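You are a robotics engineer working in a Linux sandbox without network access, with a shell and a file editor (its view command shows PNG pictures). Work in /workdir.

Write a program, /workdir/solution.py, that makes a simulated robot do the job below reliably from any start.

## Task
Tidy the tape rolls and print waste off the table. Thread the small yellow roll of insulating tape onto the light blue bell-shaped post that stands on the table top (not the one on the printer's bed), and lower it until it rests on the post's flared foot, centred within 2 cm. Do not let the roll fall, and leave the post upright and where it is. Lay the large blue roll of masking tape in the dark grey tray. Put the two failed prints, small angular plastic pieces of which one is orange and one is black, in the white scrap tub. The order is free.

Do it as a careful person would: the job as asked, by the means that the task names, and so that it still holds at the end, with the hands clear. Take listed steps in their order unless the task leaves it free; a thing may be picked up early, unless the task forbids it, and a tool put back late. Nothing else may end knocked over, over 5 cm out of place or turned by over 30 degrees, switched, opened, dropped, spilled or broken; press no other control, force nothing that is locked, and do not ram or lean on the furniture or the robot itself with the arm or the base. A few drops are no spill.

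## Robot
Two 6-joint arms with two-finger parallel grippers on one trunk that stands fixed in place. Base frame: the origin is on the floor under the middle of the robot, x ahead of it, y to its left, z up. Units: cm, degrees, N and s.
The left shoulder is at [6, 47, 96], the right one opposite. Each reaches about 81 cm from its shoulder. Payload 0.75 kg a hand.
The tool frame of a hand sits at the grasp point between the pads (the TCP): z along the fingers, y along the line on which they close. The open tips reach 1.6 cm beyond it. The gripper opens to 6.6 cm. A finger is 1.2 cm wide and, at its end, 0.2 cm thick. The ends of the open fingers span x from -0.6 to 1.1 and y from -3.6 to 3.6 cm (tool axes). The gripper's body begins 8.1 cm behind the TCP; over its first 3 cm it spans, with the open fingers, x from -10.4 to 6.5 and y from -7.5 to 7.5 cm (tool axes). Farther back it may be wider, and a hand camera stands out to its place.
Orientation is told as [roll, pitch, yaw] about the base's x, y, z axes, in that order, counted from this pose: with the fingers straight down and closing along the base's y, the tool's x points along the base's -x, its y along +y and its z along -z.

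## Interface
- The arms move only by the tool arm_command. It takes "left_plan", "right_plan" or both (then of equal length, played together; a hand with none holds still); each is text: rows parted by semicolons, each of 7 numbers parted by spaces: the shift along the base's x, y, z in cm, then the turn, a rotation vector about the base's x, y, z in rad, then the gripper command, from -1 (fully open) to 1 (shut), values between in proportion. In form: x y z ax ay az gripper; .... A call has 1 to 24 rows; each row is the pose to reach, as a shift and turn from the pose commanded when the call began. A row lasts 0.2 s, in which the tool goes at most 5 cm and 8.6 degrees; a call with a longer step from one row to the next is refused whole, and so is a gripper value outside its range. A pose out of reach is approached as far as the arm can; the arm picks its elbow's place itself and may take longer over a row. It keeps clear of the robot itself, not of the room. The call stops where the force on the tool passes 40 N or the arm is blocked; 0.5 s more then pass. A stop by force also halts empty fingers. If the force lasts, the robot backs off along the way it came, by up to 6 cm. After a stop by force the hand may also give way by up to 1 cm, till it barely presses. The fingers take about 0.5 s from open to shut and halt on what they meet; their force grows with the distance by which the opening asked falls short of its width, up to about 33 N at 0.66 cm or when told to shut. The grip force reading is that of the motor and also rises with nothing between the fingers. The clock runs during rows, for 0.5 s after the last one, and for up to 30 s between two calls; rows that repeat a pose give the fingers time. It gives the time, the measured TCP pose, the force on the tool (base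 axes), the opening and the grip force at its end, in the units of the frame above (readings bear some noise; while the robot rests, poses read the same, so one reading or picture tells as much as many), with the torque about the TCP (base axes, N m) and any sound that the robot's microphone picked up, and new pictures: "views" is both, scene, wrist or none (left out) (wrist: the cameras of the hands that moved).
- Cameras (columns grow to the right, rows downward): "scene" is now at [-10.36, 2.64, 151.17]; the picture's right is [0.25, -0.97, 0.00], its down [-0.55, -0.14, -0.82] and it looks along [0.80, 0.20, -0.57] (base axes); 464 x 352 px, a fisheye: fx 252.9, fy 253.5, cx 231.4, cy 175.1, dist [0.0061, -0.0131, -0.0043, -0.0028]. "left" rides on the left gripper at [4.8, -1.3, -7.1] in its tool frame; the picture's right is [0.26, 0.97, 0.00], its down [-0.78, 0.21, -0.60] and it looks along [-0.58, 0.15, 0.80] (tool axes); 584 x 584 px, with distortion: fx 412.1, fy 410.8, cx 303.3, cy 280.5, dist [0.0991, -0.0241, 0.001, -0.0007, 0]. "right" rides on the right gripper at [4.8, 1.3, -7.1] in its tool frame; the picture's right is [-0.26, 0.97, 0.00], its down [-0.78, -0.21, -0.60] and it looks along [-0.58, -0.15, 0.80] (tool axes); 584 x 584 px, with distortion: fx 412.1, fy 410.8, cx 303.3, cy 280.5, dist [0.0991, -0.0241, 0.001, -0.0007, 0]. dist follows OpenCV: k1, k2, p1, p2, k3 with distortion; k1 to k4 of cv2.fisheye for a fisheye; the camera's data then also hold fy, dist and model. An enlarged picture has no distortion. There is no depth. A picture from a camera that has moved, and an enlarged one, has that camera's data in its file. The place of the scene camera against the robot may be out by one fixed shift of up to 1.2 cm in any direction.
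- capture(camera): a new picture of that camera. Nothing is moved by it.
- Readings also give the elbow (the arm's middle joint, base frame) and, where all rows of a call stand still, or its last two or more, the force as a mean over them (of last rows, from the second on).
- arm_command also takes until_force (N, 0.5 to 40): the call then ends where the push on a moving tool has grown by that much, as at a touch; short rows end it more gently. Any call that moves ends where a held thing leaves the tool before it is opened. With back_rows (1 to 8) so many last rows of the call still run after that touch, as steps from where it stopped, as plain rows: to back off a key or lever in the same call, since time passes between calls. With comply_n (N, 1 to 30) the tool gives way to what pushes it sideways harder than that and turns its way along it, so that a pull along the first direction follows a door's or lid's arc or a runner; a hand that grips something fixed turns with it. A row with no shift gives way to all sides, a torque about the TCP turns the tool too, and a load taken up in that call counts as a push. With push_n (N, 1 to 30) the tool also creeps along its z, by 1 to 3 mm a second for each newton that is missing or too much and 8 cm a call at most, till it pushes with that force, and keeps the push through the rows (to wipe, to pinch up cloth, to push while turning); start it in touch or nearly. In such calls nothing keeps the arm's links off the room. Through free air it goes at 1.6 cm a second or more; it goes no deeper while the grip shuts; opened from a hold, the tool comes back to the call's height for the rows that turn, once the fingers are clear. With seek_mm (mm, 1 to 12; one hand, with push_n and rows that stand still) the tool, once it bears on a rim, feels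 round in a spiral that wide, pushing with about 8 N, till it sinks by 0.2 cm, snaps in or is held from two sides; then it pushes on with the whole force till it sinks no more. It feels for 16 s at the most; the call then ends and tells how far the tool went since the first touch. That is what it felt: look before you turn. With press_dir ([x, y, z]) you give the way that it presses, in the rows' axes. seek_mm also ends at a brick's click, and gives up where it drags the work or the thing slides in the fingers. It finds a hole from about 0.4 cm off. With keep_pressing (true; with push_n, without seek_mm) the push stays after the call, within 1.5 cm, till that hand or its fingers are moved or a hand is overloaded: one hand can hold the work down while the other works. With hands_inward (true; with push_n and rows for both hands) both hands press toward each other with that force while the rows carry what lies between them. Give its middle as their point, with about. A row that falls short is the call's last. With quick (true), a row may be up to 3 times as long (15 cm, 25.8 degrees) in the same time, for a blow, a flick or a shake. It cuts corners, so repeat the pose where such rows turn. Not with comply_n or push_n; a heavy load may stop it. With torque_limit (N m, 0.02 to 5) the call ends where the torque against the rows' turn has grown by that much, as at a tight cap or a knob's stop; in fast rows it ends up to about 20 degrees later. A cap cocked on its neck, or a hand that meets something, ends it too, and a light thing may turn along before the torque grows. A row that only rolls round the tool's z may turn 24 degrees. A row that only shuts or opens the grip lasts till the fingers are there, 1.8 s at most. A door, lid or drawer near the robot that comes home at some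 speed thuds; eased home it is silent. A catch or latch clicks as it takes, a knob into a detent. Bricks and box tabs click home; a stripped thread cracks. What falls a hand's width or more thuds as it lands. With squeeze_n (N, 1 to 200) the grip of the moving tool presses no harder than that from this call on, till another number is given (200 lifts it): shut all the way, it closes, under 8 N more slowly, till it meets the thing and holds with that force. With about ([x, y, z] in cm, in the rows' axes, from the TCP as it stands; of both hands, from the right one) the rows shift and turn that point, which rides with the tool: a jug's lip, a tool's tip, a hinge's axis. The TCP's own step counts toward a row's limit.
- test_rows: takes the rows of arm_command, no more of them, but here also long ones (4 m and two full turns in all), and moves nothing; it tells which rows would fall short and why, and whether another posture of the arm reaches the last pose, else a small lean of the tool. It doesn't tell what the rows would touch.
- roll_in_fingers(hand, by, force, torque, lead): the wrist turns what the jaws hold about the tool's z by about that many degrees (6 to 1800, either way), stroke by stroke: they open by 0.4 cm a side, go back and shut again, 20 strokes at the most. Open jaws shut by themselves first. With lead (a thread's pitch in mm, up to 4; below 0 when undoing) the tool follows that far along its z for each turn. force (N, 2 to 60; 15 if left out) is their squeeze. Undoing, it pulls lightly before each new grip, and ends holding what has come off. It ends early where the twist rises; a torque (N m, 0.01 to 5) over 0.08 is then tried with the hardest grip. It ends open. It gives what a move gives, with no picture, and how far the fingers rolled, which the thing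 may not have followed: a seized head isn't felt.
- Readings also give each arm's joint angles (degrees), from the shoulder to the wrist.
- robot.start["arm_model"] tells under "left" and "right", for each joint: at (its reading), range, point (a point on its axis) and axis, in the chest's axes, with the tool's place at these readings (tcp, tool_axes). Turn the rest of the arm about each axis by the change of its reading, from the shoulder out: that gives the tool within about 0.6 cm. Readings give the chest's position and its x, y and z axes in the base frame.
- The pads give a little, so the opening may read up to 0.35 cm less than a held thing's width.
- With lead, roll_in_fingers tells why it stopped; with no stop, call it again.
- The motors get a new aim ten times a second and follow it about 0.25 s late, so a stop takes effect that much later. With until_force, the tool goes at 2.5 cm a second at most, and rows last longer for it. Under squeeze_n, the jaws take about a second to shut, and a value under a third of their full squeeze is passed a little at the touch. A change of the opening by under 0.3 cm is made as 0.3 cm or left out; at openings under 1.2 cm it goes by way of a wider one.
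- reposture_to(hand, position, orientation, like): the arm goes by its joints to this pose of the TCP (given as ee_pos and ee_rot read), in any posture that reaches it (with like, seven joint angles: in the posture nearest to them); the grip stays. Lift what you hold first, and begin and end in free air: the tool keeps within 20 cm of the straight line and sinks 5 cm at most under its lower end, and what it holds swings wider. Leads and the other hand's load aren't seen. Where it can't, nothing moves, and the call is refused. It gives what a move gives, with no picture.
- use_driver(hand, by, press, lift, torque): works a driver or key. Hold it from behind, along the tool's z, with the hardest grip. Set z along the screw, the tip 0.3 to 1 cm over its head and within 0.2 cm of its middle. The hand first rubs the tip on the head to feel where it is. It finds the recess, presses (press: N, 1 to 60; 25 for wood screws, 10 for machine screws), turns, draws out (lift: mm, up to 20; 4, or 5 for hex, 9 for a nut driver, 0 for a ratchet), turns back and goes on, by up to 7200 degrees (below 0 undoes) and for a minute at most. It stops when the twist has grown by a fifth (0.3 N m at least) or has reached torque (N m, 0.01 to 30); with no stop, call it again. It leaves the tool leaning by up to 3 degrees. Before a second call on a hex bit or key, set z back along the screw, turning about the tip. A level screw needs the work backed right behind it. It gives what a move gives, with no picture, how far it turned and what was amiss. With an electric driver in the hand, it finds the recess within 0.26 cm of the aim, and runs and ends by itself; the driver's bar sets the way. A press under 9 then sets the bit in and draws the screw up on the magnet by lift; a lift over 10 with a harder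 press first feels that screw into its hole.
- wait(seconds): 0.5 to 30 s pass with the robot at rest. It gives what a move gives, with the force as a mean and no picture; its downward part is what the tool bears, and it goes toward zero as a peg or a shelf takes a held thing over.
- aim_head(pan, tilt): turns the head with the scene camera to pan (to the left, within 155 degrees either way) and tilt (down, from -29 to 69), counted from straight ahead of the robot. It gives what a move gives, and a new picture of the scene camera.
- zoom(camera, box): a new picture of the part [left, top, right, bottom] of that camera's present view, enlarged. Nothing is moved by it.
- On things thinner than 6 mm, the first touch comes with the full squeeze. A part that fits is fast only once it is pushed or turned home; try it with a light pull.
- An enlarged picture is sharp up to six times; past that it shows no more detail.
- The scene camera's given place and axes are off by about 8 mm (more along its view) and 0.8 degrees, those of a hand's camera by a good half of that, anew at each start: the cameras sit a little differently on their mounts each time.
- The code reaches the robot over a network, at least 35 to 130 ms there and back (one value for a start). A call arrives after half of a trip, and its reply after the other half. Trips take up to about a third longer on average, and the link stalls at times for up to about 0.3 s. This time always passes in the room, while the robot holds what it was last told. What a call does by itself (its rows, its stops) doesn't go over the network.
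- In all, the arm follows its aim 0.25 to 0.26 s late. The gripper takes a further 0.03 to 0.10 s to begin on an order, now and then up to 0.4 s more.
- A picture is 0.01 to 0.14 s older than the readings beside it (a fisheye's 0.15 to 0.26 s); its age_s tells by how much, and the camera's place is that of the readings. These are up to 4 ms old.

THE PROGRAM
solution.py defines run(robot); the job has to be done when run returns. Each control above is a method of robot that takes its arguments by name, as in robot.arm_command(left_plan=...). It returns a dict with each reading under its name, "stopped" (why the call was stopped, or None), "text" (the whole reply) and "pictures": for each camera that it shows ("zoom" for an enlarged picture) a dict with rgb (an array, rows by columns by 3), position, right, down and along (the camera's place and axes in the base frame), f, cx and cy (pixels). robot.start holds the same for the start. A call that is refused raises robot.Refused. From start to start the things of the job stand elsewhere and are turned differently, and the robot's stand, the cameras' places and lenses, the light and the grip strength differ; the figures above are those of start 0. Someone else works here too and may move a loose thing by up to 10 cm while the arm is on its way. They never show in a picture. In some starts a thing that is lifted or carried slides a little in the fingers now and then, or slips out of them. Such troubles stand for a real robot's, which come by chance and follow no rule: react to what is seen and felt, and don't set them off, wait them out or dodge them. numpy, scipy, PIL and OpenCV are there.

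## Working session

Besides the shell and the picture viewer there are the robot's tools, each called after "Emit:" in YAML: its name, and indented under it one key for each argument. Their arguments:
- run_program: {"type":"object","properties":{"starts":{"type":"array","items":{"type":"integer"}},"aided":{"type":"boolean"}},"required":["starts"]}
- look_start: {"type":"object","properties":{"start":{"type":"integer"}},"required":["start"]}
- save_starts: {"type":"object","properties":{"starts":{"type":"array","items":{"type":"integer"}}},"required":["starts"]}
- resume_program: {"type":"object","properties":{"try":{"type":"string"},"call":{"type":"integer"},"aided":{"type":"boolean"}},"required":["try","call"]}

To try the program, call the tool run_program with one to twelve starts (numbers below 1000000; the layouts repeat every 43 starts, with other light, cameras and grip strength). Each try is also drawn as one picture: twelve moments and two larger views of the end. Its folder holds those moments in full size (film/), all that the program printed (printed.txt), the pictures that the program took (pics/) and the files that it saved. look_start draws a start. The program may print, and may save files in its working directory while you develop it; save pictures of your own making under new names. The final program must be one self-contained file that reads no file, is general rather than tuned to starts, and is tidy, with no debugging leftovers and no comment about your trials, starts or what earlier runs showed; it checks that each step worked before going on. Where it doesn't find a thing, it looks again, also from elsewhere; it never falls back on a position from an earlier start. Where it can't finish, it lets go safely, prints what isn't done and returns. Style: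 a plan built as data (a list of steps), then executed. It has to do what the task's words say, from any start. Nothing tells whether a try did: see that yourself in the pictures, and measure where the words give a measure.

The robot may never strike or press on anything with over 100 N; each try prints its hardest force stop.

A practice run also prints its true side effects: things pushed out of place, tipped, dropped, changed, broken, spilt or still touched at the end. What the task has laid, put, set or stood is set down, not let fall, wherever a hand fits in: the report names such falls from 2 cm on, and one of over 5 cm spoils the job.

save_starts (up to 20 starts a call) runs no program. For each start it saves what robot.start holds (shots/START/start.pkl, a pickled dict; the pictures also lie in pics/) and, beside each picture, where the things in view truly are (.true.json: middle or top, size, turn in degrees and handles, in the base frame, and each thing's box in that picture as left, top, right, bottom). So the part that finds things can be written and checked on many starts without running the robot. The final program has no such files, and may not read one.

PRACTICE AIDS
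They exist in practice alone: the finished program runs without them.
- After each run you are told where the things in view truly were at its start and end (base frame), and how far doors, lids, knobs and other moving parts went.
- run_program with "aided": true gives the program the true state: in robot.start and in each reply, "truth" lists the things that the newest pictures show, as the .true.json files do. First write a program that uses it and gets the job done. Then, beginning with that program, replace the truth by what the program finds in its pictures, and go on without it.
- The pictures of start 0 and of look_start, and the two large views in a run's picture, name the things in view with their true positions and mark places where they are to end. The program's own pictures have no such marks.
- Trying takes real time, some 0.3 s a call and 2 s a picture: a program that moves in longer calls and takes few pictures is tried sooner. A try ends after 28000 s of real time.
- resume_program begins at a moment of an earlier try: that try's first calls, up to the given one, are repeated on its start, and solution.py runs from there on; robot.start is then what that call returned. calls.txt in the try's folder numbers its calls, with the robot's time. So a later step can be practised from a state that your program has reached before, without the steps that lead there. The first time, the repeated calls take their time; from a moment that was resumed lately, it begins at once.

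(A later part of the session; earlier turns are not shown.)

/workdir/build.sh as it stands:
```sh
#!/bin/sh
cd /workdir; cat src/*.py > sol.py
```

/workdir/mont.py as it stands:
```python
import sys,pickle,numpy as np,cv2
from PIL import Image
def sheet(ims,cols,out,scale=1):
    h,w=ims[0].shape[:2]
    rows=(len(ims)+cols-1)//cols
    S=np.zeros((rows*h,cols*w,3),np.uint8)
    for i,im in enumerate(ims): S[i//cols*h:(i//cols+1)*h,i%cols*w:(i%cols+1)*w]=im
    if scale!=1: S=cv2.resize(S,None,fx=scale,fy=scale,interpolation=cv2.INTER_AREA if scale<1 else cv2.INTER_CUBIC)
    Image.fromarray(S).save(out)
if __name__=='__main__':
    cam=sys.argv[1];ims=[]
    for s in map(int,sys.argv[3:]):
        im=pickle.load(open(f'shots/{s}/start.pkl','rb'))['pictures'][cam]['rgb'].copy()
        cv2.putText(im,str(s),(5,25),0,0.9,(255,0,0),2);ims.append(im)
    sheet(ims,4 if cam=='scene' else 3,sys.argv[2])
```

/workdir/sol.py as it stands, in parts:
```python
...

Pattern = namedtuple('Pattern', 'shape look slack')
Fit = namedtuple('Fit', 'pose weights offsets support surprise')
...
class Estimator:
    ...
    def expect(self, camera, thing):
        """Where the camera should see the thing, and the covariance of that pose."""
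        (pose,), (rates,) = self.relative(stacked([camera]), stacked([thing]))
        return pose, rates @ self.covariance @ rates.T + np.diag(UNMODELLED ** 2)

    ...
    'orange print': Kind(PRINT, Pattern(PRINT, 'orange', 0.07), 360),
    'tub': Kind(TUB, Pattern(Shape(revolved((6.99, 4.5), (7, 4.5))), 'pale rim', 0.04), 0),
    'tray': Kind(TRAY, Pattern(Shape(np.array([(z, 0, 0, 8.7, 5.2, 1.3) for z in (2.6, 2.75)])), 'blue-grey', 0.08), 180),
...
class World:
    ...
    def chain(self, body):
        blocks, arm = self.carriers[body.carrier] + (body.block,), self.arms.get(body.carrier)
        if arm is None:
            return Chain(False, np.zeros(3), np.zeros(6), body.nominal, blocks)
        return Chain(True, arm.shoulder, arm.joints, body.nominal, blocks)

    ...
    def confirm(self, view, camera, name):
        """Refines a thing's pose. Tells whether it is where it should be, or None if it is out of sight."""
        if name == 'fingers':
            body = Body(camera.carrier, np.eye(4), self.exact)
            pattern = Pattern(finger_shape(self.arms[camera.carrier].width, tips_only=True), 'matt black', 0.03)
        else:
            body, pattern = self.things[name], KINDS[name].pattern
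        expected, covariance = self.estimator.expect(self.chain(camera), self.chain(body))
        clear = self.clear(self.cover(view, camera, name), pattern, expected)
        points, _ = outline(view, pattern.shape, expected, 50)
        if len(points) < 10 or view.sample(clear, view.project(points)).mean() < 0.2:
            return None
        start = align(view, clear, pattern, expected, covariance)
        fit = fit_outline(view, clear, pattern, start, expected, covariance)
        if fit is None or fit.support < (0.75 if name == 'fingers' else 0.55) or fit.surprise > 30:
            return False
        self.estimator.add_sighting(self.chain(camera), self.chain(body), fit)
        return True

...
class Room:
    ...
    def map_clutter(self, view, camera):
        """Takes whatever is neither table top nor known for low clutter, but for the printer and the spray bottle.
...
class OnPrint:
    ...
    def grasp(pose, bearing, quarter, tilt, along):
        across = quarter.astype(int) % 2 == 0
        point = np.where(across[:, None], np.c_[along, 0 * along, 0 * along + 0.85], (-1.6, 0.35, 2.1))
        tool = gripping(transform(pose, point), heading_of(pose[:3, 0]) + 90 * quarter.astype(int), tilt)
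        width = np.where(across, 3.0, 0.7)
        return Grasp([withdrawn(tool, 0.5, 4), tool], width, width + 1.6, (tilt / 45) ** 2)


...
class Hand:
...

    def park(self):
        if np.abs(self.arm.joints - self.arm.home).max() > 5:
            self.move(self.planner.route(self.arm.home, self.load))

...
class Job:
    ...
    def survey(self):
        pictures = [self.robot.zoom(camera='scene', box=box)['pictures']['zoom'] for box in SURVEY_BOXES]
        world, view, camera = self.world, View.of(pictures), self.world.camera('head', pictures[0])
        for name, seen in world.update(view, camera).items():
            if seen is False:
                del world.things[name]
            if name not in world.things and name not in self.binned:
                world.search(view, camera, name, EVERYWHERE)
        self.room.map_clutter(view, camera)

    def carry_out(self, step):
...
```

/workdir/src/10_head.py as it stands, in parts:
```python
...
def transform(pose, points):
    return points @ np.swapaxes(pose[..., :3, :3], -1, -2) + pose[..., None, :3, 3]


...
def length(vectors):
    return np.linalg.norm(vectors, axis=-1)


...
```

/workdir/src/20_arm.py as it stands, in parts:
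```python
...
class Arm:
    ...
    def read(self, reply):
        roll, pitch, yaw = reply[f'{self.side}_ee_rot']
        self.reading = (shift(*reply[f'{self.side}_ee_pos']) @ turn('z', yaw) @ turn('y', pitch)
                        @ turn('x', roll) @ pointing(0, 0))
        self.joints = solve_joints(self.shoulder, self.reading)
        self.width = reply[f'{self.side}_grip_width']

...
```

```bash
cd /workdir; cat > lk.py <<'EOF'
import sys,glob,cv2,numpy as np
from mont import sheet
d=sys.argv[1]; cols=int(sys.argv[2]); sc=float(sys.argv[3]); ims=[]
for a in sys.argv[4:]:
    lo,hi=(list(map(int,a.split('-')))*2)[:2] if '-' not in a else map(int,a.split('-'))
    for n in range(lo,hi+1):
        im=cv2.imread(f'{d}/looks/{n:03d}.jpg')
        if im is None: continue
        im=cv2.resize(im[...,::-1],(584,584)) if im.shape[1]<700 else cv2.resize(im[...,::-1],(584,int(584*im.shape[0]/im.shape[1])))
        im=np.ascontiguousarray(np.pad(im,((0,584-im.shape[0]),(0,0),(0,0)))); cv2.putText(im,str(n),(20,45),0,1.1,(255,0,0),2); ims.append(im)
sheet(ims,cols,'v/a.png',sc)
EOF
head -50 runs/012_start1/log.txt | cut -c1-200; tail -1 runs/012_start1/log.txt; python3 lk.py runs/012_start1 4 0.75 7-36
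```

```text
  6   look h 
  6    search post True 1.00 [39.7 13.5 90.0] yaw 0
  6    search masking tape True 1.00 [47.0 41.9 89.9] yaw -0
  6    search insulating tape True 0.89 [44.4 25.5 89.9] yaw -0
  6    search orange print True 1.00 [34.6 -5.5 89.9] yaw 5
  6    search tub True 1.00 [53.7 -2.0 89.9] yaw 0
  6    search tray True 0.87 [60.6 15.1 89.8] yaw 92
  6    search black print True 0.99 [37.4 -13.9 89.8] yaw -80
  6 grasp left orange print 4.0 [3.8 12.9 0.2]
  6 grasp right orange print 3.1 [1.4 1.4 0.1]
  6 park left
  6 inspect right tub
  7   travel r [47.5 -7.4 106.3] err [-0.35 0.27 0.73] 0.8deg q [44 44 31 -1 84 1] w 6.60
  8   look r fing+0.88/3 tub+1.00/2 tray+0.98/1
  8 inspect right orange print
  9   travel r [32.4 -7.3 105.1] err [-0.05 -0.17 -0.38] 0.8deg q [57 36 46 1 101 -2] w 6.60
 10   look r fing+0.95/2 post+1.00/2 mask+1.00/1 insu+1.00/4 oran+0.99/7 tub+1.00/2 tray+0.86/2 blac+0.95/4
 10 grasp right orange print 2.7 [1.7 9.3 -0.5]
 11   travel r [31.9 -5.1 97.0] err [0.56 0.11 0.03] 0.6deg q [56 35 63 6 76 -42] w 6.60
 12   look r fing+0.79/1 post+1.00/2 mask+1.00/3 insu+1.00/2 oran+0.98/1
 13   grip 2.3 -> 2.35
 14   slide r [32.0 -4.6 93.0] err [0.17 -0.03 0.05] 0.4deg q [56 36 69 6 69 -43] w 2.35
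 15   look r oran+0.94/1
 16   grip 0.0 -> 0.96
 17   slide r [32.1 -4.6 97.2] err [-0.40 -0.25 -0.63] 1.7deg q [56 35 64 7 77 -43] w 0.96
 18   look r oran+1.00/1 inhand [0.85 -1.30 3.16] up [-0.16 0.01 -0.99] relerr [-0.04 0.07 0.02]
 18 placing right orange print 2.8 [0.6 0.5 3.6 7.9 28.2 20.5 0.5]
 19   travel r [49.0 -3.0 103.1] err [0.28 0.14 -0.03] 0.1deg q [45 48 34 4 71 11] w 0.96
 20   look r oran+0.99/0 tub+0.95/1 tray+0.70/3 inhand [0.86 -1.24 3.18] up [-0.15 0.01 -0.99] relerr [-0.02 -0.08 -0.05]
 21   slide r [50.2 -2.1 100.5] err [-0.08 -0.07 0.31] 0.4deg q [45 50 34 4 69 11] w 0.96
 22   look r oran+0.99/0 tub+0.85/3 tray+0.73/1 inhand [0.85 -1.24 3.22] up [-0.14 0.01 -0.99] relerr [0.01 -0.01 -0.10]
 23   slide r [51.3 -1.3 98.0] err [-0.34 -0.06 -0.38] 0.7deg q [44 54 33 4 67 10] w 0.96
 24   look r oran+0.98/1 tub+0.77/1 inhand [0.73 -1.25 3.19] up [-0.14 0.01 -0.99] relerr [0.17 -0.03 -0.01]
 25   slide r [52.2 -0.6 95.7] err [0.09 -0.11 -0.11] 0.3deg q [44 58 29 5 66 9] w 0.96
 26    search tub False 0.09 
 26   look r tub NO0.25/1 inhand [0.73 -1.25 3.19] up [-0.14 0.01 -0.99] relerr [0.13 -0.01 -0.03]
 26 TROUBLE the way to the tub has changed
 26 recover left
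 27   grip 6.6 -> 6.60
 27 park left
 27 recover right
 28   slide r [51.2 -1.3 97.9] err [0.27 -0.08 0.05] 0.4deg q [44 54 32 4 67 10] w 0.94
 29   slide r [50.1 -2.1 100.5] err [0.11 0.01 0.06] 0.2deg q [44 50 34 4 69 10] w 0.94
 30   slide r [48.9 -2.9 103.2] err [-0.05 0.12 0.07] 0.3deg q [45 47 36 4 71 11] w 0.94
 33   look h post+1.00/4 mask+1.00/4 insu+0.94/16 tub+0.95/6 tray+0.86/2 blac+0.98/3 inhand [0.73 -1.25 3.19] up [-0.14 0.01 -0.99] relerr [0.09 0.04 -0.06]
 33 placing right orange print 2.9 [0.7 0.5 3.6 3.4 28.2 20.3 0.5]
 34   travel r [49.2 -2.4 103.1] err [-0.12 -0.12 -0.18] 0.3deg q [46 48 34 1 72 16] w 0.94
 35   look r oran+1.00/0 tub+0.92/1 tray+0.56/1 inhand [0.83 -1.24 3.22] up [-0.14 0.01 -0.99] relerr [0.07 -0.08 -0.11]
 36   slide r [50.4 -1.7 100.6] err [-0.07 0.19 0.29] 0.6deg q [46 52 31 1 70 16] w 0.94
 37    search tray False 0.68 
 93 end real 166s cpu 24s[ WARN:0@0.022] global loadsave.cpp:275 findDecoder imread_('runs/012_start1/looks/007.jpg'): can't open/read file: check file path/integrity
[ WARN:0@0.026] global loadsave.cpp:275 findDecoder imread_('runs/012_start1/looks/009.jpg'): can't open/read file: check file path/integrity
[ WARN:0@0.029] global loadsave.cpp:275 findDecoder imread_('runs/012_start1/looks/011.jpg'): can't open/read file: check file path/integrity
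[ WARN:0@0.031] global loadsave.cpp:275 findDecoder imread_('runs/012_start1/looks/013.jpg'): can't open/read file: check file path/integrity
[ WARN:0@0.031] global loadsave.cpp:275 findDecoder imread_('runs/012_start1/looks/014.jpg'): can't open/read file: check file path/integrity
[ WARN:0@0.035] global loadsave.cpp:275 findDecoder imread_('runs/012_start1/looks/016.jpg'): can't open/read file: check file path/integrity
[ WARN:0@0.035] global loadsave.cpp:275 findDecoder imread_('runs/012_start1/looks/017.jpg'): can't open/read file: check file path/integrity
[ WARN:0@0.038] global loadsave.cpp:275 findDecoder imread_('runs/012_start1/looks/019.jpg'): can't open/read file: check file path/integrity
[ WARN:0@0.040] global loadsave.cpp:275 findDecoder imread_('runs/012_start1/looks/021.jpg'): can't open/read file: check file path/integrity
[ WARN:0@0.043] global loadsave.cpp:275 findDecoder imread_('runs/012_start1/looks/023.jpg'): can't open/read file: check file path/integrity
[ WARN:0@0.045] global loadsave.cpp:275 findDecoder imread_('runs/012_start1/looks/025.jpg'): can't open/read file: check file path/integrity
[ WARN:0@0.048] global loadsave.cpp:275 findDecoder imread_('runs/012_start1/looks/027.jpg'): can't open/read file: check file path/integrity
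[ WARN:0@0.048] global loadsave.cpp:275 findDecoder imread_('runs/012_start1/looks/028.jpg'): can't open/read file: check file path/integrity
[ WARN:0@0.048] global loadsave.cpp:275 findDecoder imread_('runs/012_start1/looks/029.jpg'): can't open/read file: check file path/integrity
[ WARN:0@0.048] global loadsave.cpp:275 findDecoder imread_('runs/012_start1/looks/030.jpg'): can't open/read file: check file path/integrity
[ WARN:0@0.048] global loadsave.cpp:275 findDecoder imread_('runs/012_start1/looks/031.jpg'): can't open/read file: check file path/integrity
[ WARN:0@0.048] global loadsave.cpp:275 findDecoder imread_('runs/012_start1/looks/032.jpg'): can't open/read file: check file path/integrity
[ WARN:0@0.053] global loadsave.cpp:275 findDecoder imread_('runs/012_start1/looks/034.jpg'): can't open/read file: check file path/integrity
[ WARN:0@0.056] global loadsave.cpp:275 findDecoder imread_('runs/012_start1/looks/036.jpg'): can't open/read file: check file path/integrity
```

View /workdir/v/a.png

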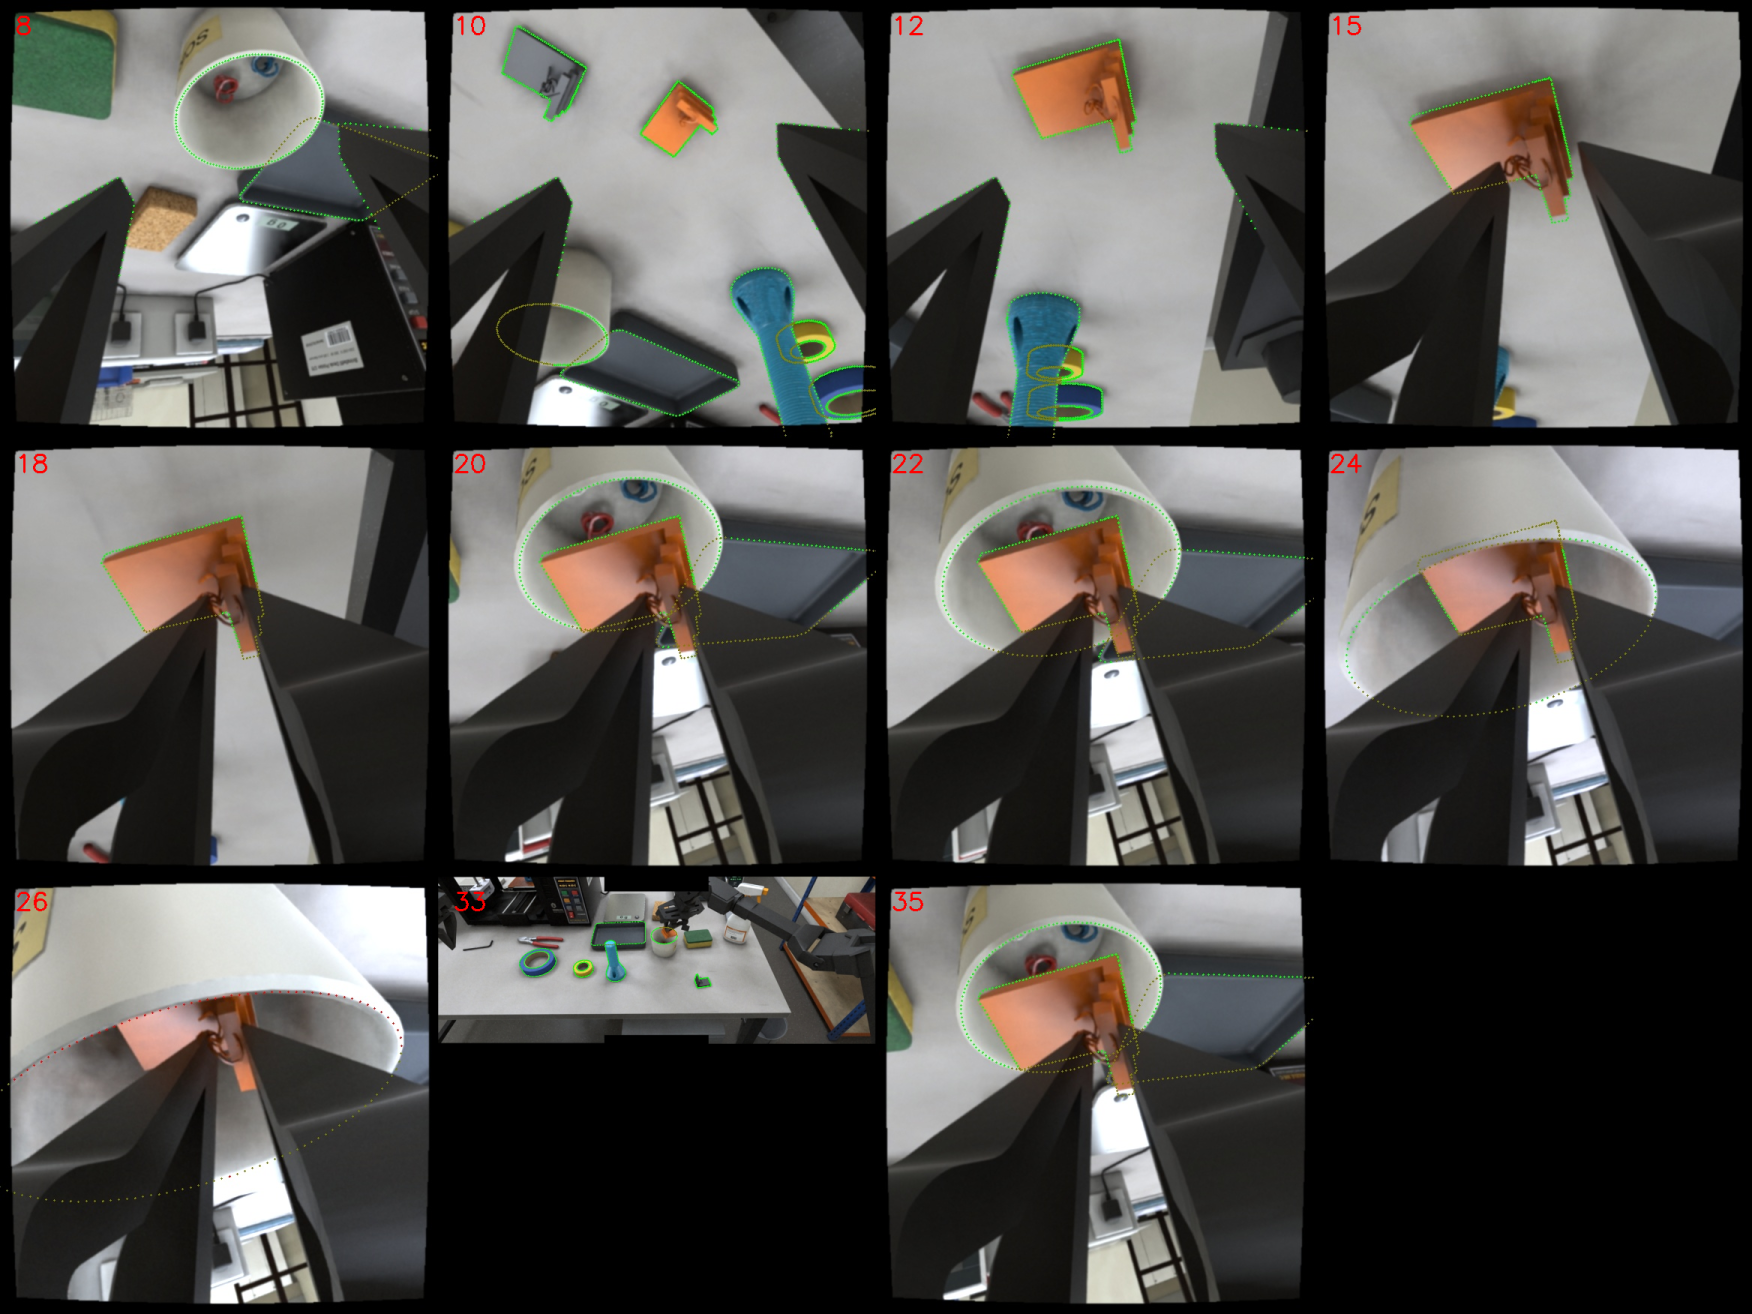

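```bash
cd /workdir; sed -i 's/^import sys,glob,cv2,numpy as np/import sys,glob,cv2,os,numpy as np/; s/        im=cv2.imread(f.{d}\/looks\/{n:03d}.jpg.)/        im=cv2.imread(f"{d}\/looks\/{n:03d}.jpg") if os.path.exists(f"{d}\/looks\/{n:03d}.jpg") else None/' lk.py
cat > ed.py <<'EOF'
import glob
def rep(old,new,count=1):
    hits=[f for f in sorted(glob.glob('/workdir/src/*.py')) if old in open(f).read()]
    assert len(hits)==1,(hits,old)
    s=open(hits[0]).read(); assert count==0 or s.count(old)==count,(s.count(old),old)
    open(hits[0],'w').write(s.replace(old,new))
def span(a,b,new):
    hits=[f for f in sorted(glob.glob('/workdir/src/*.py')) if a in open(f).read()]
    assert len(hits)==1,(hits,a)
    s=open(hits[0]).read(); i=s.index(a); j=s.index(b,i+1) if b else len(s)
    open(hits[0],'w').write(s[:i]+new+s[j:])
EOF
python3 - <<'EOF'
from ed import *
rep("Pattern = namedtuple('Pattern', 'shape look slack')","Pattern = namedtuple('Pattern', 'shape look slack nearest', defaults=[0])")
rep("'pale rim', 0.04), 0)","'pale rim', 0.04, nearest=11.5), 0)")
rep("""        expected, covariance = self.estimator.expect(self.chain(camera), self.chain(body))
        clear =""","""        expected, covariance = self.estimator.expect(self.chain(camera), self.chain(body))
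        if length(transform(expected, pattern.shape.middle[None])[0]) < pattern.nearest:
            return None
        clear =""")
rep("(-1.6, 0.35, 2.1))","(-1.35, 0.3, 2.1))")
rep("width = np.where(across, 3.0, 0.7)","width = np.where(across, 3.0, 1.0)")
rep("width, width + 1.6,","width, width + 1.8,")
rep("        self.room.map_clutter(view, camera)\n","        if all(hand.is_parked() for hand in self.hands):\n            self.room.map_clutter(view, camera)\n")
rep("""    def park(self):
        if np.abs(self.arm.joints - self.arm.home).max() > 5:
""","""    def is_parked(self):
        return np.abs(self.arm.joints - self.arm.home).max() < 5

    def park(self):
        if not self.is_parked():
""")
EOF
./build.sh
```

```text
(no output)
```

Emit:
run_program:
  starts: [1]
  aided: true

```text
start 1: the program ran to its end; ended at 344 s after 207 calls; force stops 1, the hardest at 40 N; side effects: none; picture: runs/013_start1/film.png
truly, at the start (base frame, cm): insulating tape middle [42.0, 25.9, 90.9], turned -178.0 degrees; light blue printed post middle [40.1, 14.8, 96.9], turned -90.0 degrees; masking tape middle [45.0, 42.2, 91.2], turned 0.0 degrees; finished parts tray middle [58.5, 15.5, 91.4], turned -88.0 degrees; failed print middle [32.7, -4.5, 91.3], turned 5.0 degrees; scrap tub middle [51.7, -1.4, 93.5], turned 1.0 degrees; failed print middle [36.2, -13.3, 91.3], turned -80.0 degrees; bed cleaner spray trigger middle [55.5, -31.7, 108.0], turned to -0.0 degrees (shut 0.0, open 20.0); bed cleaner spray middle [57.0, -29.0, 101.2], turned 60.0 degrees; stop key middle [65.4, 30.7, 106.1], slid to -0.0 (shut 0.0, open 0.3); feed key middle [65.4, 30.7, 103.0], slid to -0.0 (shut 0.0, open 0.3); print key middle [65.4, 34.3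, 106.1], slid to -0.0 (shut 0.0, open 0.3); home key middle [65.4, 30.7, 99.9], slid to -0.0 (shut 0.0, open 0.3); heat key middle [65.4, 34.3, 103.0], slid to -0.0 (shut 0.0, open 0.3); bed key middle [65.4, 34.3, 99.9], slid to -0.0 (shut 0.0, open 0.3); printer power switch middle [65.2, 34.3, 96.7], turned to 14.0 degrees (shut -14.0, open 14.0)
truly, at the end (base frame, cm): insulating tape middle [42.0, 25.9, 90.9], turned -178.0 degrees; light blue printed post middle [40.1, 14.8, 96.9], turned -90.0 degrees; masking tape middle [58.9, 15.7, 91.6], turned -2.0 degrees; finished parts tray middle [58.5, 15.5, 91.4], turned -88.0 degrees; scrap tub middle [52.0, -1.2, 93.5], turned 1.0 degrees; failed print middle [52.7, -1.6, 93.3], turned -60.0 degrees; bed cleaner spray trigger middle [55.5, -31.7, 108.0], turned to -0.0 degrees (shut 0.0, open 20.0); bed cleaner spray middle [57.0, -29.0, 101.2], turned 60.0 degrees; pliers middle [57.3, 46.0, 90.8], turned 82.0 degrees
truly, parts that move: bed cleaner spray trigger turns from 0 (shut) to 20 (open) degrees: -0 at the start, -0 to -0 on the way, -0 at the end; stop key slides from 0 (shut) to 3 (open) mm: -0 at the start, -0 to -0 on the way, -0 at the end; feed key slides from 0 (shut) to 3 (open) mm: -0 at the start, -0 to -0 on the way, -0 at the end; print key slides from 0 (shut) to 3 (open) mm: -0 at the start, -0 to -0 on the way, -0 at the end; home key slides from 0 (shut) to 3 (open) mm: -0 at the start, -0 to -0 on the way, -0 at the end; heat key slides from 0 (shut) to 3 (open) mm: -0 at the start, -0 to -0 on the way, -0 at the end; bed key slides from 0 (shut) to 3 (open) mm: -0 at the start, -0 to -0 on the way, -0 at the end; printer power switch turns from -14 (shut) to 14 (open) degrees: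 14 at the start, 14 to 14 on the way, 14 at the end
the way to the orange print has changed
the right hand does not get to the tub
the left hand does not get to the tray
the left hand does not get to the insulating tape
the left hand does not get to the insulating tape
```

```bash
cd /workdir; sed -n '17,300p' runs/013_start1/log.txt | sed 's/ q \[[^]]*\]//; s/ up \[[^]]*\]//' | cut -c1-150
```

```text
 10   look r fing+0.93/1 post+1.00/2 mask+1.00/1 insu+1.00/4 oran+0.99/7 tub+1.00/2 tray+0.89/2 blac+0.97/4
 10 grasp right orange print 3.0 [1.2 13.5 0.5]
 11   travel r [32.2 -5.2 97.0] err [0.42 -0.17 -0.05] 0.2deg w 6.60
 12    search orange print True 0.98 [39.0 -0.5 89.9] yaw 7
 12   look r fing+0.76/1 post+1.00/3 mask+1.00/2 insu+1.00/2 oran NO0.00/0
 12 TROUBLE the way to the orange print has changed
 12 recover left
 13   grip 6.6 -> 6.60
 13 park left
 13 recover right
 14   grip 6.6 -> 6.60
 14 park right
 18   look h post+0.99/4 mask+1.00/3 insu+0.95/16 oran+0.99/9 tub+1.00/1 tray+0.89/1 blac+0.99/3
 18 grasp left orange print 4.0 [3.8 13.9 0.7]
 18 grasp right orange print 3.0 [1.6 17.7 0.1]
 18 park left
 18 inspect right tub
 19   travel r [46.8 -7.2 106.4] err [0.49 -0.02 -0.87] 0.6deg w 6.60
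 20   look r fing+0.98/1 tub+1.00/2 tray+0.96/1
 20 inspect right orange print
 21   travel r [36.5 -3.8 104.6] err [-0.15 -0.13 0.30] 0.3deg w 6.60
 22   look r fing+0.89/1 post+1.00/2 oran+0.99/4 tub+1.00/1 tray+0.83/1
 22 grasp right orange print 3.0 [1.3 15.3 -0.5]
 23   travel r [37.7 -1.0 97.0] err [-0.11 0.06 -0.05] 0.3deg w 6.60
 24   look r fing+1.00/1 post+1.00/1 mask+1.00/2 oran+0.95/2
 25   grip 2.8 -> 2.81
 26   slide r [37.7 -0.4 92.9] err [0.13 -0.06 0.19] 0.2deg w 2.81
 27   look r post+1.00/1 oran+0.94/1
 28   grip 0.0 -> 0.96
 29   slide r [37.8 -0.3 97.1] err [-0.04 -0.03 -0.47] 0.8deg w 0.96
 30   look r oran+1.00/1 post+0.86/1 inhand [1.09 -1.30 3.08] relerr [0.05 0.09 0.07]
 30 placing right orange print 2.8 [0.5 0.4 3.6 11.8 28.0 19.7 0.4]
 31   travel r [50.1 -2.5 102.8] err [-0.18 0.03 -0.16] 0.2deg w 0.94
 32   look r oran+0.98/0 tub+0.94/3 tray+0.91/2 inhand [1.07 -1.24 3.09] relerr [0.08 -0.02 -0.02]
 33   slide r [50.9 -2.0 100.3] err [0.01 0.20 0.15] 0.4deg w 0.94
 34   look r oran+0.98/0 tub+0.73/4 tray+0.59/1 inhand [1.09 -1.23 3.11] relerr [0.01 0.00 0.03]
 35   slide r [51.7 -1.3 97.8] err [-0.06 -0.10 -0.05] 0.3deg w 0.94
 36   look r oran+0.97/0 inhand [1.08 -1.24 3.09] relerr [0.01 -0.00 0.02]
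 37   slide r [52.3 -0.8 95.5] err [-0.00 -0.10 0.21] 0.3deg w 0.94
 38   look r oran+0.96/0 inhand [1.10 -1.26 3.07] relerr [0.04 -0.10 -0.02]
 39   grip 2.0 -> 1.94
 40   slide r [51.7 -1.3 97.7] err [0.26 0.16 -0.10] 0.2deg w 1.94
 41   slide r [50.9 -1.9 100.3] err [-0.03 -0.09 0.16] 0.4deg w 1.94
 42   slide r [50.1 -2.6 102.9] err [0.03 -0.04 -0.10] 0.3deg w 1.94
 43   grip 6.6 -> 6.58
 43 inspect right tub
 44   travel r [46.8 -7.3 106.5] err [0.04 0.06 0.18] 0.3deg w 6.58
 45   look r fing+0.98/1 tub+1.00/1 tray+0.93/2
 45 grasp left black print 7.3 [0.6 36.5 1.1]
 45 grasp right black print 1.5 [1.4 21.9 0.7]
 45 park left
 45 inspect right tub
 46   travel r [46.8 -7.2 106.4] err [-0.09 -0.13 0.22] 0.3deg w 6.58
 47   look r fing+0.97/1 tub+1.00/1 tray+0.96/2
 47 inspect right black print
 48   travel r [35.1 -15.6 105.0] err [0.08 -0.00 0.04] 0.7deg w 6.58
 49   look r fing+0.98/1 tub+1.00/1 tray+0.85/2 blac+0.97/3
 49 grasp right black print 1.6 [1.1 24.8 -1.3]
 50   travel r [36.2 -12.4 97.0] err [-0.17 -0.32 -0.17] 0.8deg w 6.58
 51   look r fing+1.00/1 tub+0.96/6 blac+0.90/3
 52   grip 2.8 -> 2.76
 53   slide r [36.8 -12.3 93.0] err [-0.15 0.23 -0.29] 0.6deg w 2.76
 54   look r blac+0.70/4
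 55   slide r [36.3 -12.4 97.1] err [-0.08 -0.18 0.04] 0.3deg w 2.76
 56   slide r [36.8 -12.3 93.1] err [-0.01 0.05 -0.15] 0.3deg w 2.76
 57   look r blac+0.74/2
 58   grip 0.0 -> 1.44
 59   slide r [36.8 -12.2 96.9] err [0.20 -0.13 0.07] 0.5deg w 1.44
 60   look r blac+0.91/1 inhand [1.28 -1.24 2.67] relerr [0.03 0.03 -0.03]
 60 placing right black print 1.5 [1.0 0.3 3.8 4.8 28.3 14.6 0.5]
 61   travel r [50.3 -2.6 102.4] err [0.25 0.13 -0.04] 0.2deg w 1.44
 62   look r blac+0.86/0 tub+0.96/2 tray+0.62/1 inhand [1.26 -1.25 2.72] relerr [0.15 0.02 -0.06]
 63   slide r [51.2 -2.0 100.1] err [-0.23 -0.13 0.13] 0.2deg w 1.44
 64   look r blac+0.84/0 tray+0.60/1 inhand [1.22 -1.29 2.73] relerr [0.17 0.06 -0.10]
 65   slide r [52.0 -1.3 97.7] err [-0.18 -0.10 -0.18] 0.5deg w 1.44
 66   look r blac+0.77/0 inhand [1.22 -1.27 2.75] relerr [0.17 0.08 -0.16]
 67   slide r [52.8 -0.8 95.7] err [-0.10 0.17 1.23] 1.4deg w 1.44
 68   look r blac+0.80/0 inhand [1.26 -1.27 2.76] relerr [0.34 0.21 -0.18]
 69   slide r [52.0 -1.3 97.8] err [0.14 0.09 -0.76] 0.6deg w 1.44
 70   slide r [52.8 -0.8 95.7] err [-0.10 0.21 1.19] 1.1deg w 1.44
 71   look r blac+0.83/0 inhand [1.23 -1.28 2.74] relerr [0.36 0.17 -0.08]
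 72   slide r [52.0 -1.3 97.7] err [0.11 -0.04 -0.72] 0.7deg w 1.44
 73   slide r [52.8 -0.8 95.7] err [-0.10 0.33 1.16] 1.2deg w 1.44
 74   look r blac+0.82/0 inhand [1.25 -1.27 2.74] relerr [0.32 0.19 -0.15]
 75   slide r [52.0 -1.3 97.7] err [0.18 -0.35 -0.72] 0.5deg w 1.44
 76   slide r [52.8 -0.8 95.7] err [-0.09 0.19 1.05] 1.2deg w 1.44
 77   look r blac+0.80/0 inhand [1.25 -1.29 2.72] relerr [0.39 0.12 -0.13]
 78   slide r [52.0 -1.3 97.7] err [0.28 -0.34 -0.75] 0.9deg w 1.44
 78 TROUBLE the right hand does not get to the tub
 78 recover left
 79   grip 6.6 -> 6.60
 79 park left
 79 recover right
 80   slide r [52.0 -1.4 97.7] err [0.03 -0.24 -0.74] 1.0deg w 1.44
 81   slide r [51.1 -2.0 100.1] err [-0.00 0.01 -0.65] 0.9deg w 1.44
 82   slide r [50.2 -2.7 102.5] err [-0.12 0.03 -0.36] 0.6deg w 1.44
 85   look h post+1.00/4 mask+1.00/4 insu+0.96/16 tub+0.99/10 tray+0.83/1 inhand [1.25 -1.29 2.72] relerr [0.28 0.11 -0.19]
 85 placing right black print 1.5 [0.8 0.4 3.9 4.2 29.0 17.6 0.5]
 86   travel r [49.6 -2.7 102.4] err [0.02 -0.09 -0.35] 0.3deg w 1.44
 87   look r blac+0.82/0 tub+0.70/3 tray+0.65/2 inhand [1.21 -1.27 2.73] relerr [0.31 0.16 -0.12]
 88   slide r [50.7 -2.0 100.1] err [-0.02 0.05 0.27] 0.2deg w 1.44
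 89   look r blac+0.90/0 tub+0.70/1 inhand [1.24 -1.26 2.73] relerr [0.22 0.06 -0.10]
 90   slide r [51.8 -1.2 97.7] err [-0.16 -0.01 0.18] 0.3deg w 1.44
 91   look r blac+0.63/1 inhand [1.22 -1.27 2.87] relerr [0.28 0.07 -0.23]
 92   slide r [52.7 -0.7 95.8] err [-0.09 0.33 0.97] 1.3deg w 1.44
 93   look r blac+0.85/0 inhand [1.22 -1.31 2.77] relerr [0.31 0.13 -0.16]
 94   slide r [51.8 -1.2 97.8] err [0.18 -0.15 -0.39] 0.5deg w 1.44
 95   slide r [52.7 -0.6 95.7] err [-0.16 0.11 -0.15] 0.3deg w 1.44
 96   look r blac NO0.52/1 blac NO0.05/3 inhand [1.22 -1.31 2.77] relerr [0.31 0.03 -0.17]
 97   grip 2.4 -> 2.42
 98   slide r [51.8 -1.3 97.8] err [0.27 0.03 -0.02] 0.3deg w 2.42
 99   slide r [50.7 -2.0 100.2] err [0.12 -0.15 0.03] 0.3deg w 2.42
100   slide r [49.6 -2.7 102.6] err [0.10 -0.21 0.04] 0.5deg w 2.42
101   grip 6.6 -> 6.60
101 inspect right tub
102   travel r [47.0 -7.3 106.5] err [-0.05 0.29 -0.47] 0.5deg w 6.60
103   look r fing+0.97/2 tub+1.00/9 tray+0.96/3
103 grasp left masking tape 0.7 [5.4 17.8 0.6]
103 grasp right masking tape 1278.3 [-17.3 48.0 -0.2]
103 park right
105 inspect left tray
106   travel l [53.2 18.7 106.1] err [-0.34 0.04 -0.15] 0.1deg w 6.60
107   look l fing+0.89/7 tray+0.91/2
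107 inspect left masking tape
108   travel l [43.2 42.8 105.1] err [0.35 0.05 -0.13] 1.1deg w 6.60
109   look l fing+1.00/3 mask+1.00/2
109 grasp left masking tape 0.6 [4.5 16.2 0.4]
110   travel l [46.3 47.0 96.3] err [-0.48 -0.09 -0.07] 1.2deg w 6.60
111   look l fing+0.93/2 mask+0.96/2
112   grip 3.6 -> 3.60
113   slide l [46.2 46.9 92.3] err [-0.12 0.07 0.00] 0.4deg w 3.60
114   look l 
115   grip 0.0 -> 1.73
116   slide l [46.1 47.0 96.3] err [1.26 0.05 0.34] 1.7deg w 1.73
117   look l  inhand [0.87 -4.68 2.16] relerr [-0.52 0.16 -0.05]
117 placing left masking tape 0.4 [20.6 0.2]
119   travel l [60.4 20.2 98.6] err [0.05 -0.26 0.58] 0.8deg w 1.73
120   look l  inhand [0.87 -4.68 2.16] relerr [-0.44 0.12 -0.04]
121   slide l [60.4 20.2 95.8] err [-0.32 0.43 -1.64] 2.0deg w 1.73
122   look l  inhand [0.87 -4.68 2.16] relerr [-0.43 0.23 -0.13]
123   slide l [60.4 20.2 98.6] err [0.06 -0.14 0.43] 0.3deg w 1.73
124   slide l [60.4 20.2 95.8] err [-0.24 0.19 -0.57] 0.6deg w 1.73
125   look l  inhand [0.87 -4.68 2.16] relerr [-0.45 0.18 -0.04]
126   slide l [60.4 20.2 98.6] err [0.07 0.03 0.28] 0.8deg w 1.73
127   slide l [60.4 20.2 95.8] err [-0.15 0.10 0.40] 0.3deg w 1.73
128   look l  inhand [0.87 -4.68 2.16] relerr [-0.45 0.19 -0.07]
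129   slide l [60.4 20.2 98.6] err [0.10 -0.12 -0.07] 0.5deg w 1.73
130   slide l [60.4 20.2 95.8] err [-0.07 0.10 -0.56] 0.7deg w 1.73
131   look l  inhand [0.87 -4.68 2.16] relerr [-0.47 0.19 -0.13]
132   slide l [60.4 20.2 98.6] err [0.03 -0.15 0.43] 0.4deg w 1.73
132 TROUBLE the left hand does not get to the tray
132 recover left
133 TROUBLE the left arm was stopped: stopped in row 4 (left hand): the force on the tool passed its limit at 40 N (the readings are from after the st
133 recover right
134   grip 6.6 -> 6.60
134 park right
137   look h post+1.00/4 insu+0.95/18 tub+1.00/6 tray+0.86/2 inhand [0.87 -4.68 2.16] relerr [-0.47 0.13 -0.05]
137 placing left masking tape 0.4 [21.5 0.3]
138   travel l [60.3 20.3 98.5] err [0.25 -0.07 1.94] 2.7deg w 1.73
139   look l  inhand [0.87 -4.68 2.16] relerr [-0.42 0.19 -0.07]
140   slide l [60.3 20.3 95.7] err [-0.19 0.16 0.12] 0.2deg w 1.73
141   look l  inhand [0.87 -4.68 2.16] relerr [-0.51 0.14 -0.03]
142   slide l [60.3 20.3 92.5] err [-0.13 0.09 0.29] 0.2deg w 1.73
143   look l  inhand [0.87 -4.68 2.16] relerr [-0.53 0.17 -0.08]
144   grip 2.7 -> 2.71
145   slide l [60.3 20.3 95.7] err [0.08 -0.12 0.07] 0.4deg w 2.71
146   slide l [60.3 20.3 98.5] err [0.02 -0.12 -0.13] 0.2deg w 2.71
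147   grip 6.6 -> 6.60
147 inspect left masking tape
148   travel l [53.2 19.0 106.3] err [0.34 0.04 0.43] 0.6deg w 6.60
149   look l fing+0.89/2 mask+0.93/2 tray+0.97/1
149 grasp left insulating tape 1.0 [-1.3 25.3]
149 grasp right insulating tape 457.6 [-16.4 48.0]
149 park right
149 inspect left post
150   travel l [37.5 17.6 113.0] err [0.03 -0.03 0.25] 0.1deg w 6.60
151   look l fing+0.98/2 post+1.00/3 mask+0.98/3 insu+0.82/2 tub+0.89/11 tray+0.96/2
151 inspect left insulating tape
152   travel l [38.7 28.2 105.0] err [-0.81 0.29 -0.03] 0.5deg w 6.60
153   look l fing+1.00/1 mask+0.98/2 insu+0.90/5 tray+0.96/1
153 grasp left insulating tape 1.0 [-1.4 25.3]
154   travel l [40.1 27.3 96.0] err [-0.69 0.37 -0.27] 0.7deg w 6.60
155   look l fing+1.00/1 mask+1.00/3 insu+0.94/1 tray+0.93/1
156   grip 6.6 -> 6.60
157   slide l [40.3 27.2 92.2] err [-0.41 0.12 -0.28] 0.5deg w 6.60
158   look l fing+1.00/1 mask+0.98/1 insu+0.94/0 tray+0.64/1
159   slide l [40.0 27.4 96.1] err [0.19 0.03 0.46] 1.0deg w 6.60
160   slide l [40.3 27.2 92.2] err [-0.22 0.08 -0.41] 0.7deg w 6.60
161   look l fing+1.00/2 mask+1.00/0 insu+0.93/0 tray+0.79/1
162   slide l [40.0 27.4 96.1] err [0.17 -0.13 0.26] 0.6deg w 6.60
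163   slide l [40.3 27.2 92.2] err [-0.29 -0.11 -0.26] 0.4deg w 6.60
164   look l fing+1.00/1 mask+1.00/1 insu+0.94/0 tray+0.74/1
165   slide l [40.0 27.4 96.1] err [0.32 -0.11 0.31] 0.5deg w 6.60
166   slide l [40.3 27.2 92.2] err [-0.23 0.20 -0.31] 0.4deg w 6.60
167   look l fing+1.00/1 mask+1.00/2 insu+0.94/1 tray+0.62/1
168   slide l [40.1 27.4 96.1] err [0.08 -0.00 0.37] 0.7deg w 6.60
168 TROUBLE the left hand does not get to the insulating tape
168 recover left
169   slide l [40.1 27.3 96.1] err [0.01 -0.04 -0.39] 0.6deg w 6.60
170   grip 6.6 -> 6.60
170 park left
171 recover right
172   grip 6.6 -> 6.60
172 park right
175   look h post+1.00/4 mask+0.97/14 insu+0.93/17 tub+1.00/3 tray+0.96/0
175 grasp left insulating tape 1.0 [-1.6 25.3]
175 grasp right insulating tape 452.1 [-16.1 48.0]
175 park right
175 inspect left post
176   travel l [37.5 17.7 112.9] err [0.22 -0.35 -0.34] 0.8deg w 6.60
177   look l fing+0.98/0 post+1.00/2 mask+0.98/2 insu+0.89/1 tub+0.86/7 tray+0.99/3
177 inspect left insulating tape
178   travel l [38.6 28.2 105.1] err [-0.38 0.19 0.40] 0.8deg w 6.60
179   look l fing+0.98/0 post+0.76/2 mask+0.97/1 insu+0.91/4 tray+0.99/1
179 grasp left insulating tape 1.0 [-1.5 25.3]
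180   travel l [40.1 27.3 96.1] err [-0.77 0.46 -0.49] 0.7deg w 6.60
181   look l fing+1.00/0 mask+0.99/2 insu+0.93/1 tray+0.91/1
182   grip 6.6 -> 6.60
183   slide l [40.3 27.2 92.2] err [-0.33 0.05 -0.01] 0.4deg w 6.60
184   look l fing+1.00/1 mask+1.00/1 insu+0.93/0 tray+0.80/1
185   slide l [40.1 27.4 96.1] err [0.01 0.06 0.18] 0.5deg w 6.60
186   slide l [40.3 27.2 92.2] err [-0.09 -0.08 -0.17] 0.5deg w 6.60
187   look l fing+1.00/0 mask+0.97/1 insu+0.94/0 tray+0.75/1
188   slide l [42.2 26.0 92.1] err [-0.16 0.20 -0.35] 0.4deg w 6.60
189   look l fing+0.97/1 mask+0.98/0 insu+0.97/0 tray+0.69/1
190   slide l [40.3 27.2 92.2] err [0.12 -0.14 0.51] 0.6deg w 6.60
191   slide l [42.2 26.1 92.1] err [-0.40 0.19 -0.32] 0.5deg w 6.60
192   look l fing+0.92/1 mask+0.97/0 insu+0.97/0 tray+0.56/1
193   slide l [40.3 27.2 92.2] err [0.39 -0.24 0.44] 0.6deg w 6.60
194   slide l [42.2 26.1 92.1] err [-0.18 0.18 -0.31] 0.8deg w 6.60
195   look l fing+0.94/0 mask+1.00/0 insu+0.96/0 tray+0.71/0
196   slide l [40.3 27.2 92.2] err [0.20 -0.11 0.27] 0.4deg w 6.60
197   slide l [42.2 26.1 92.1] err [-0.23 0.21 -0.32] 0.7deg w 6.60
198   look l fing+0.97/1 mask+1.00/0 insu+0.97/0 tray+0.60/0
199   slide l [40.3 27.2 92.2] err [0.25 -0.11 0.38] 0.5deg w 6.60
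199 TROUBLE the left hand does not get to the insulating tape
199 recover left
200   slide l [40.3 27.2 92.2] err [0.03 -0.02 -0.36] 0.9deg w 6.60
201   slide l [40.1 27.4 96.1] err [0.08 0.02 0.09] 0.8deg w 6.60
202   grip 6.6 -> 6.60
202 park left
203 recover right
204   grip 6.6 -> 6.60
204 park right
207   look h post+1.00/3 mask+0.96/11 insu+0.94/17 tub+1.00/2 tray+1.00/0
207 park left
207 park right
207 end real 554s cpu 46s
```

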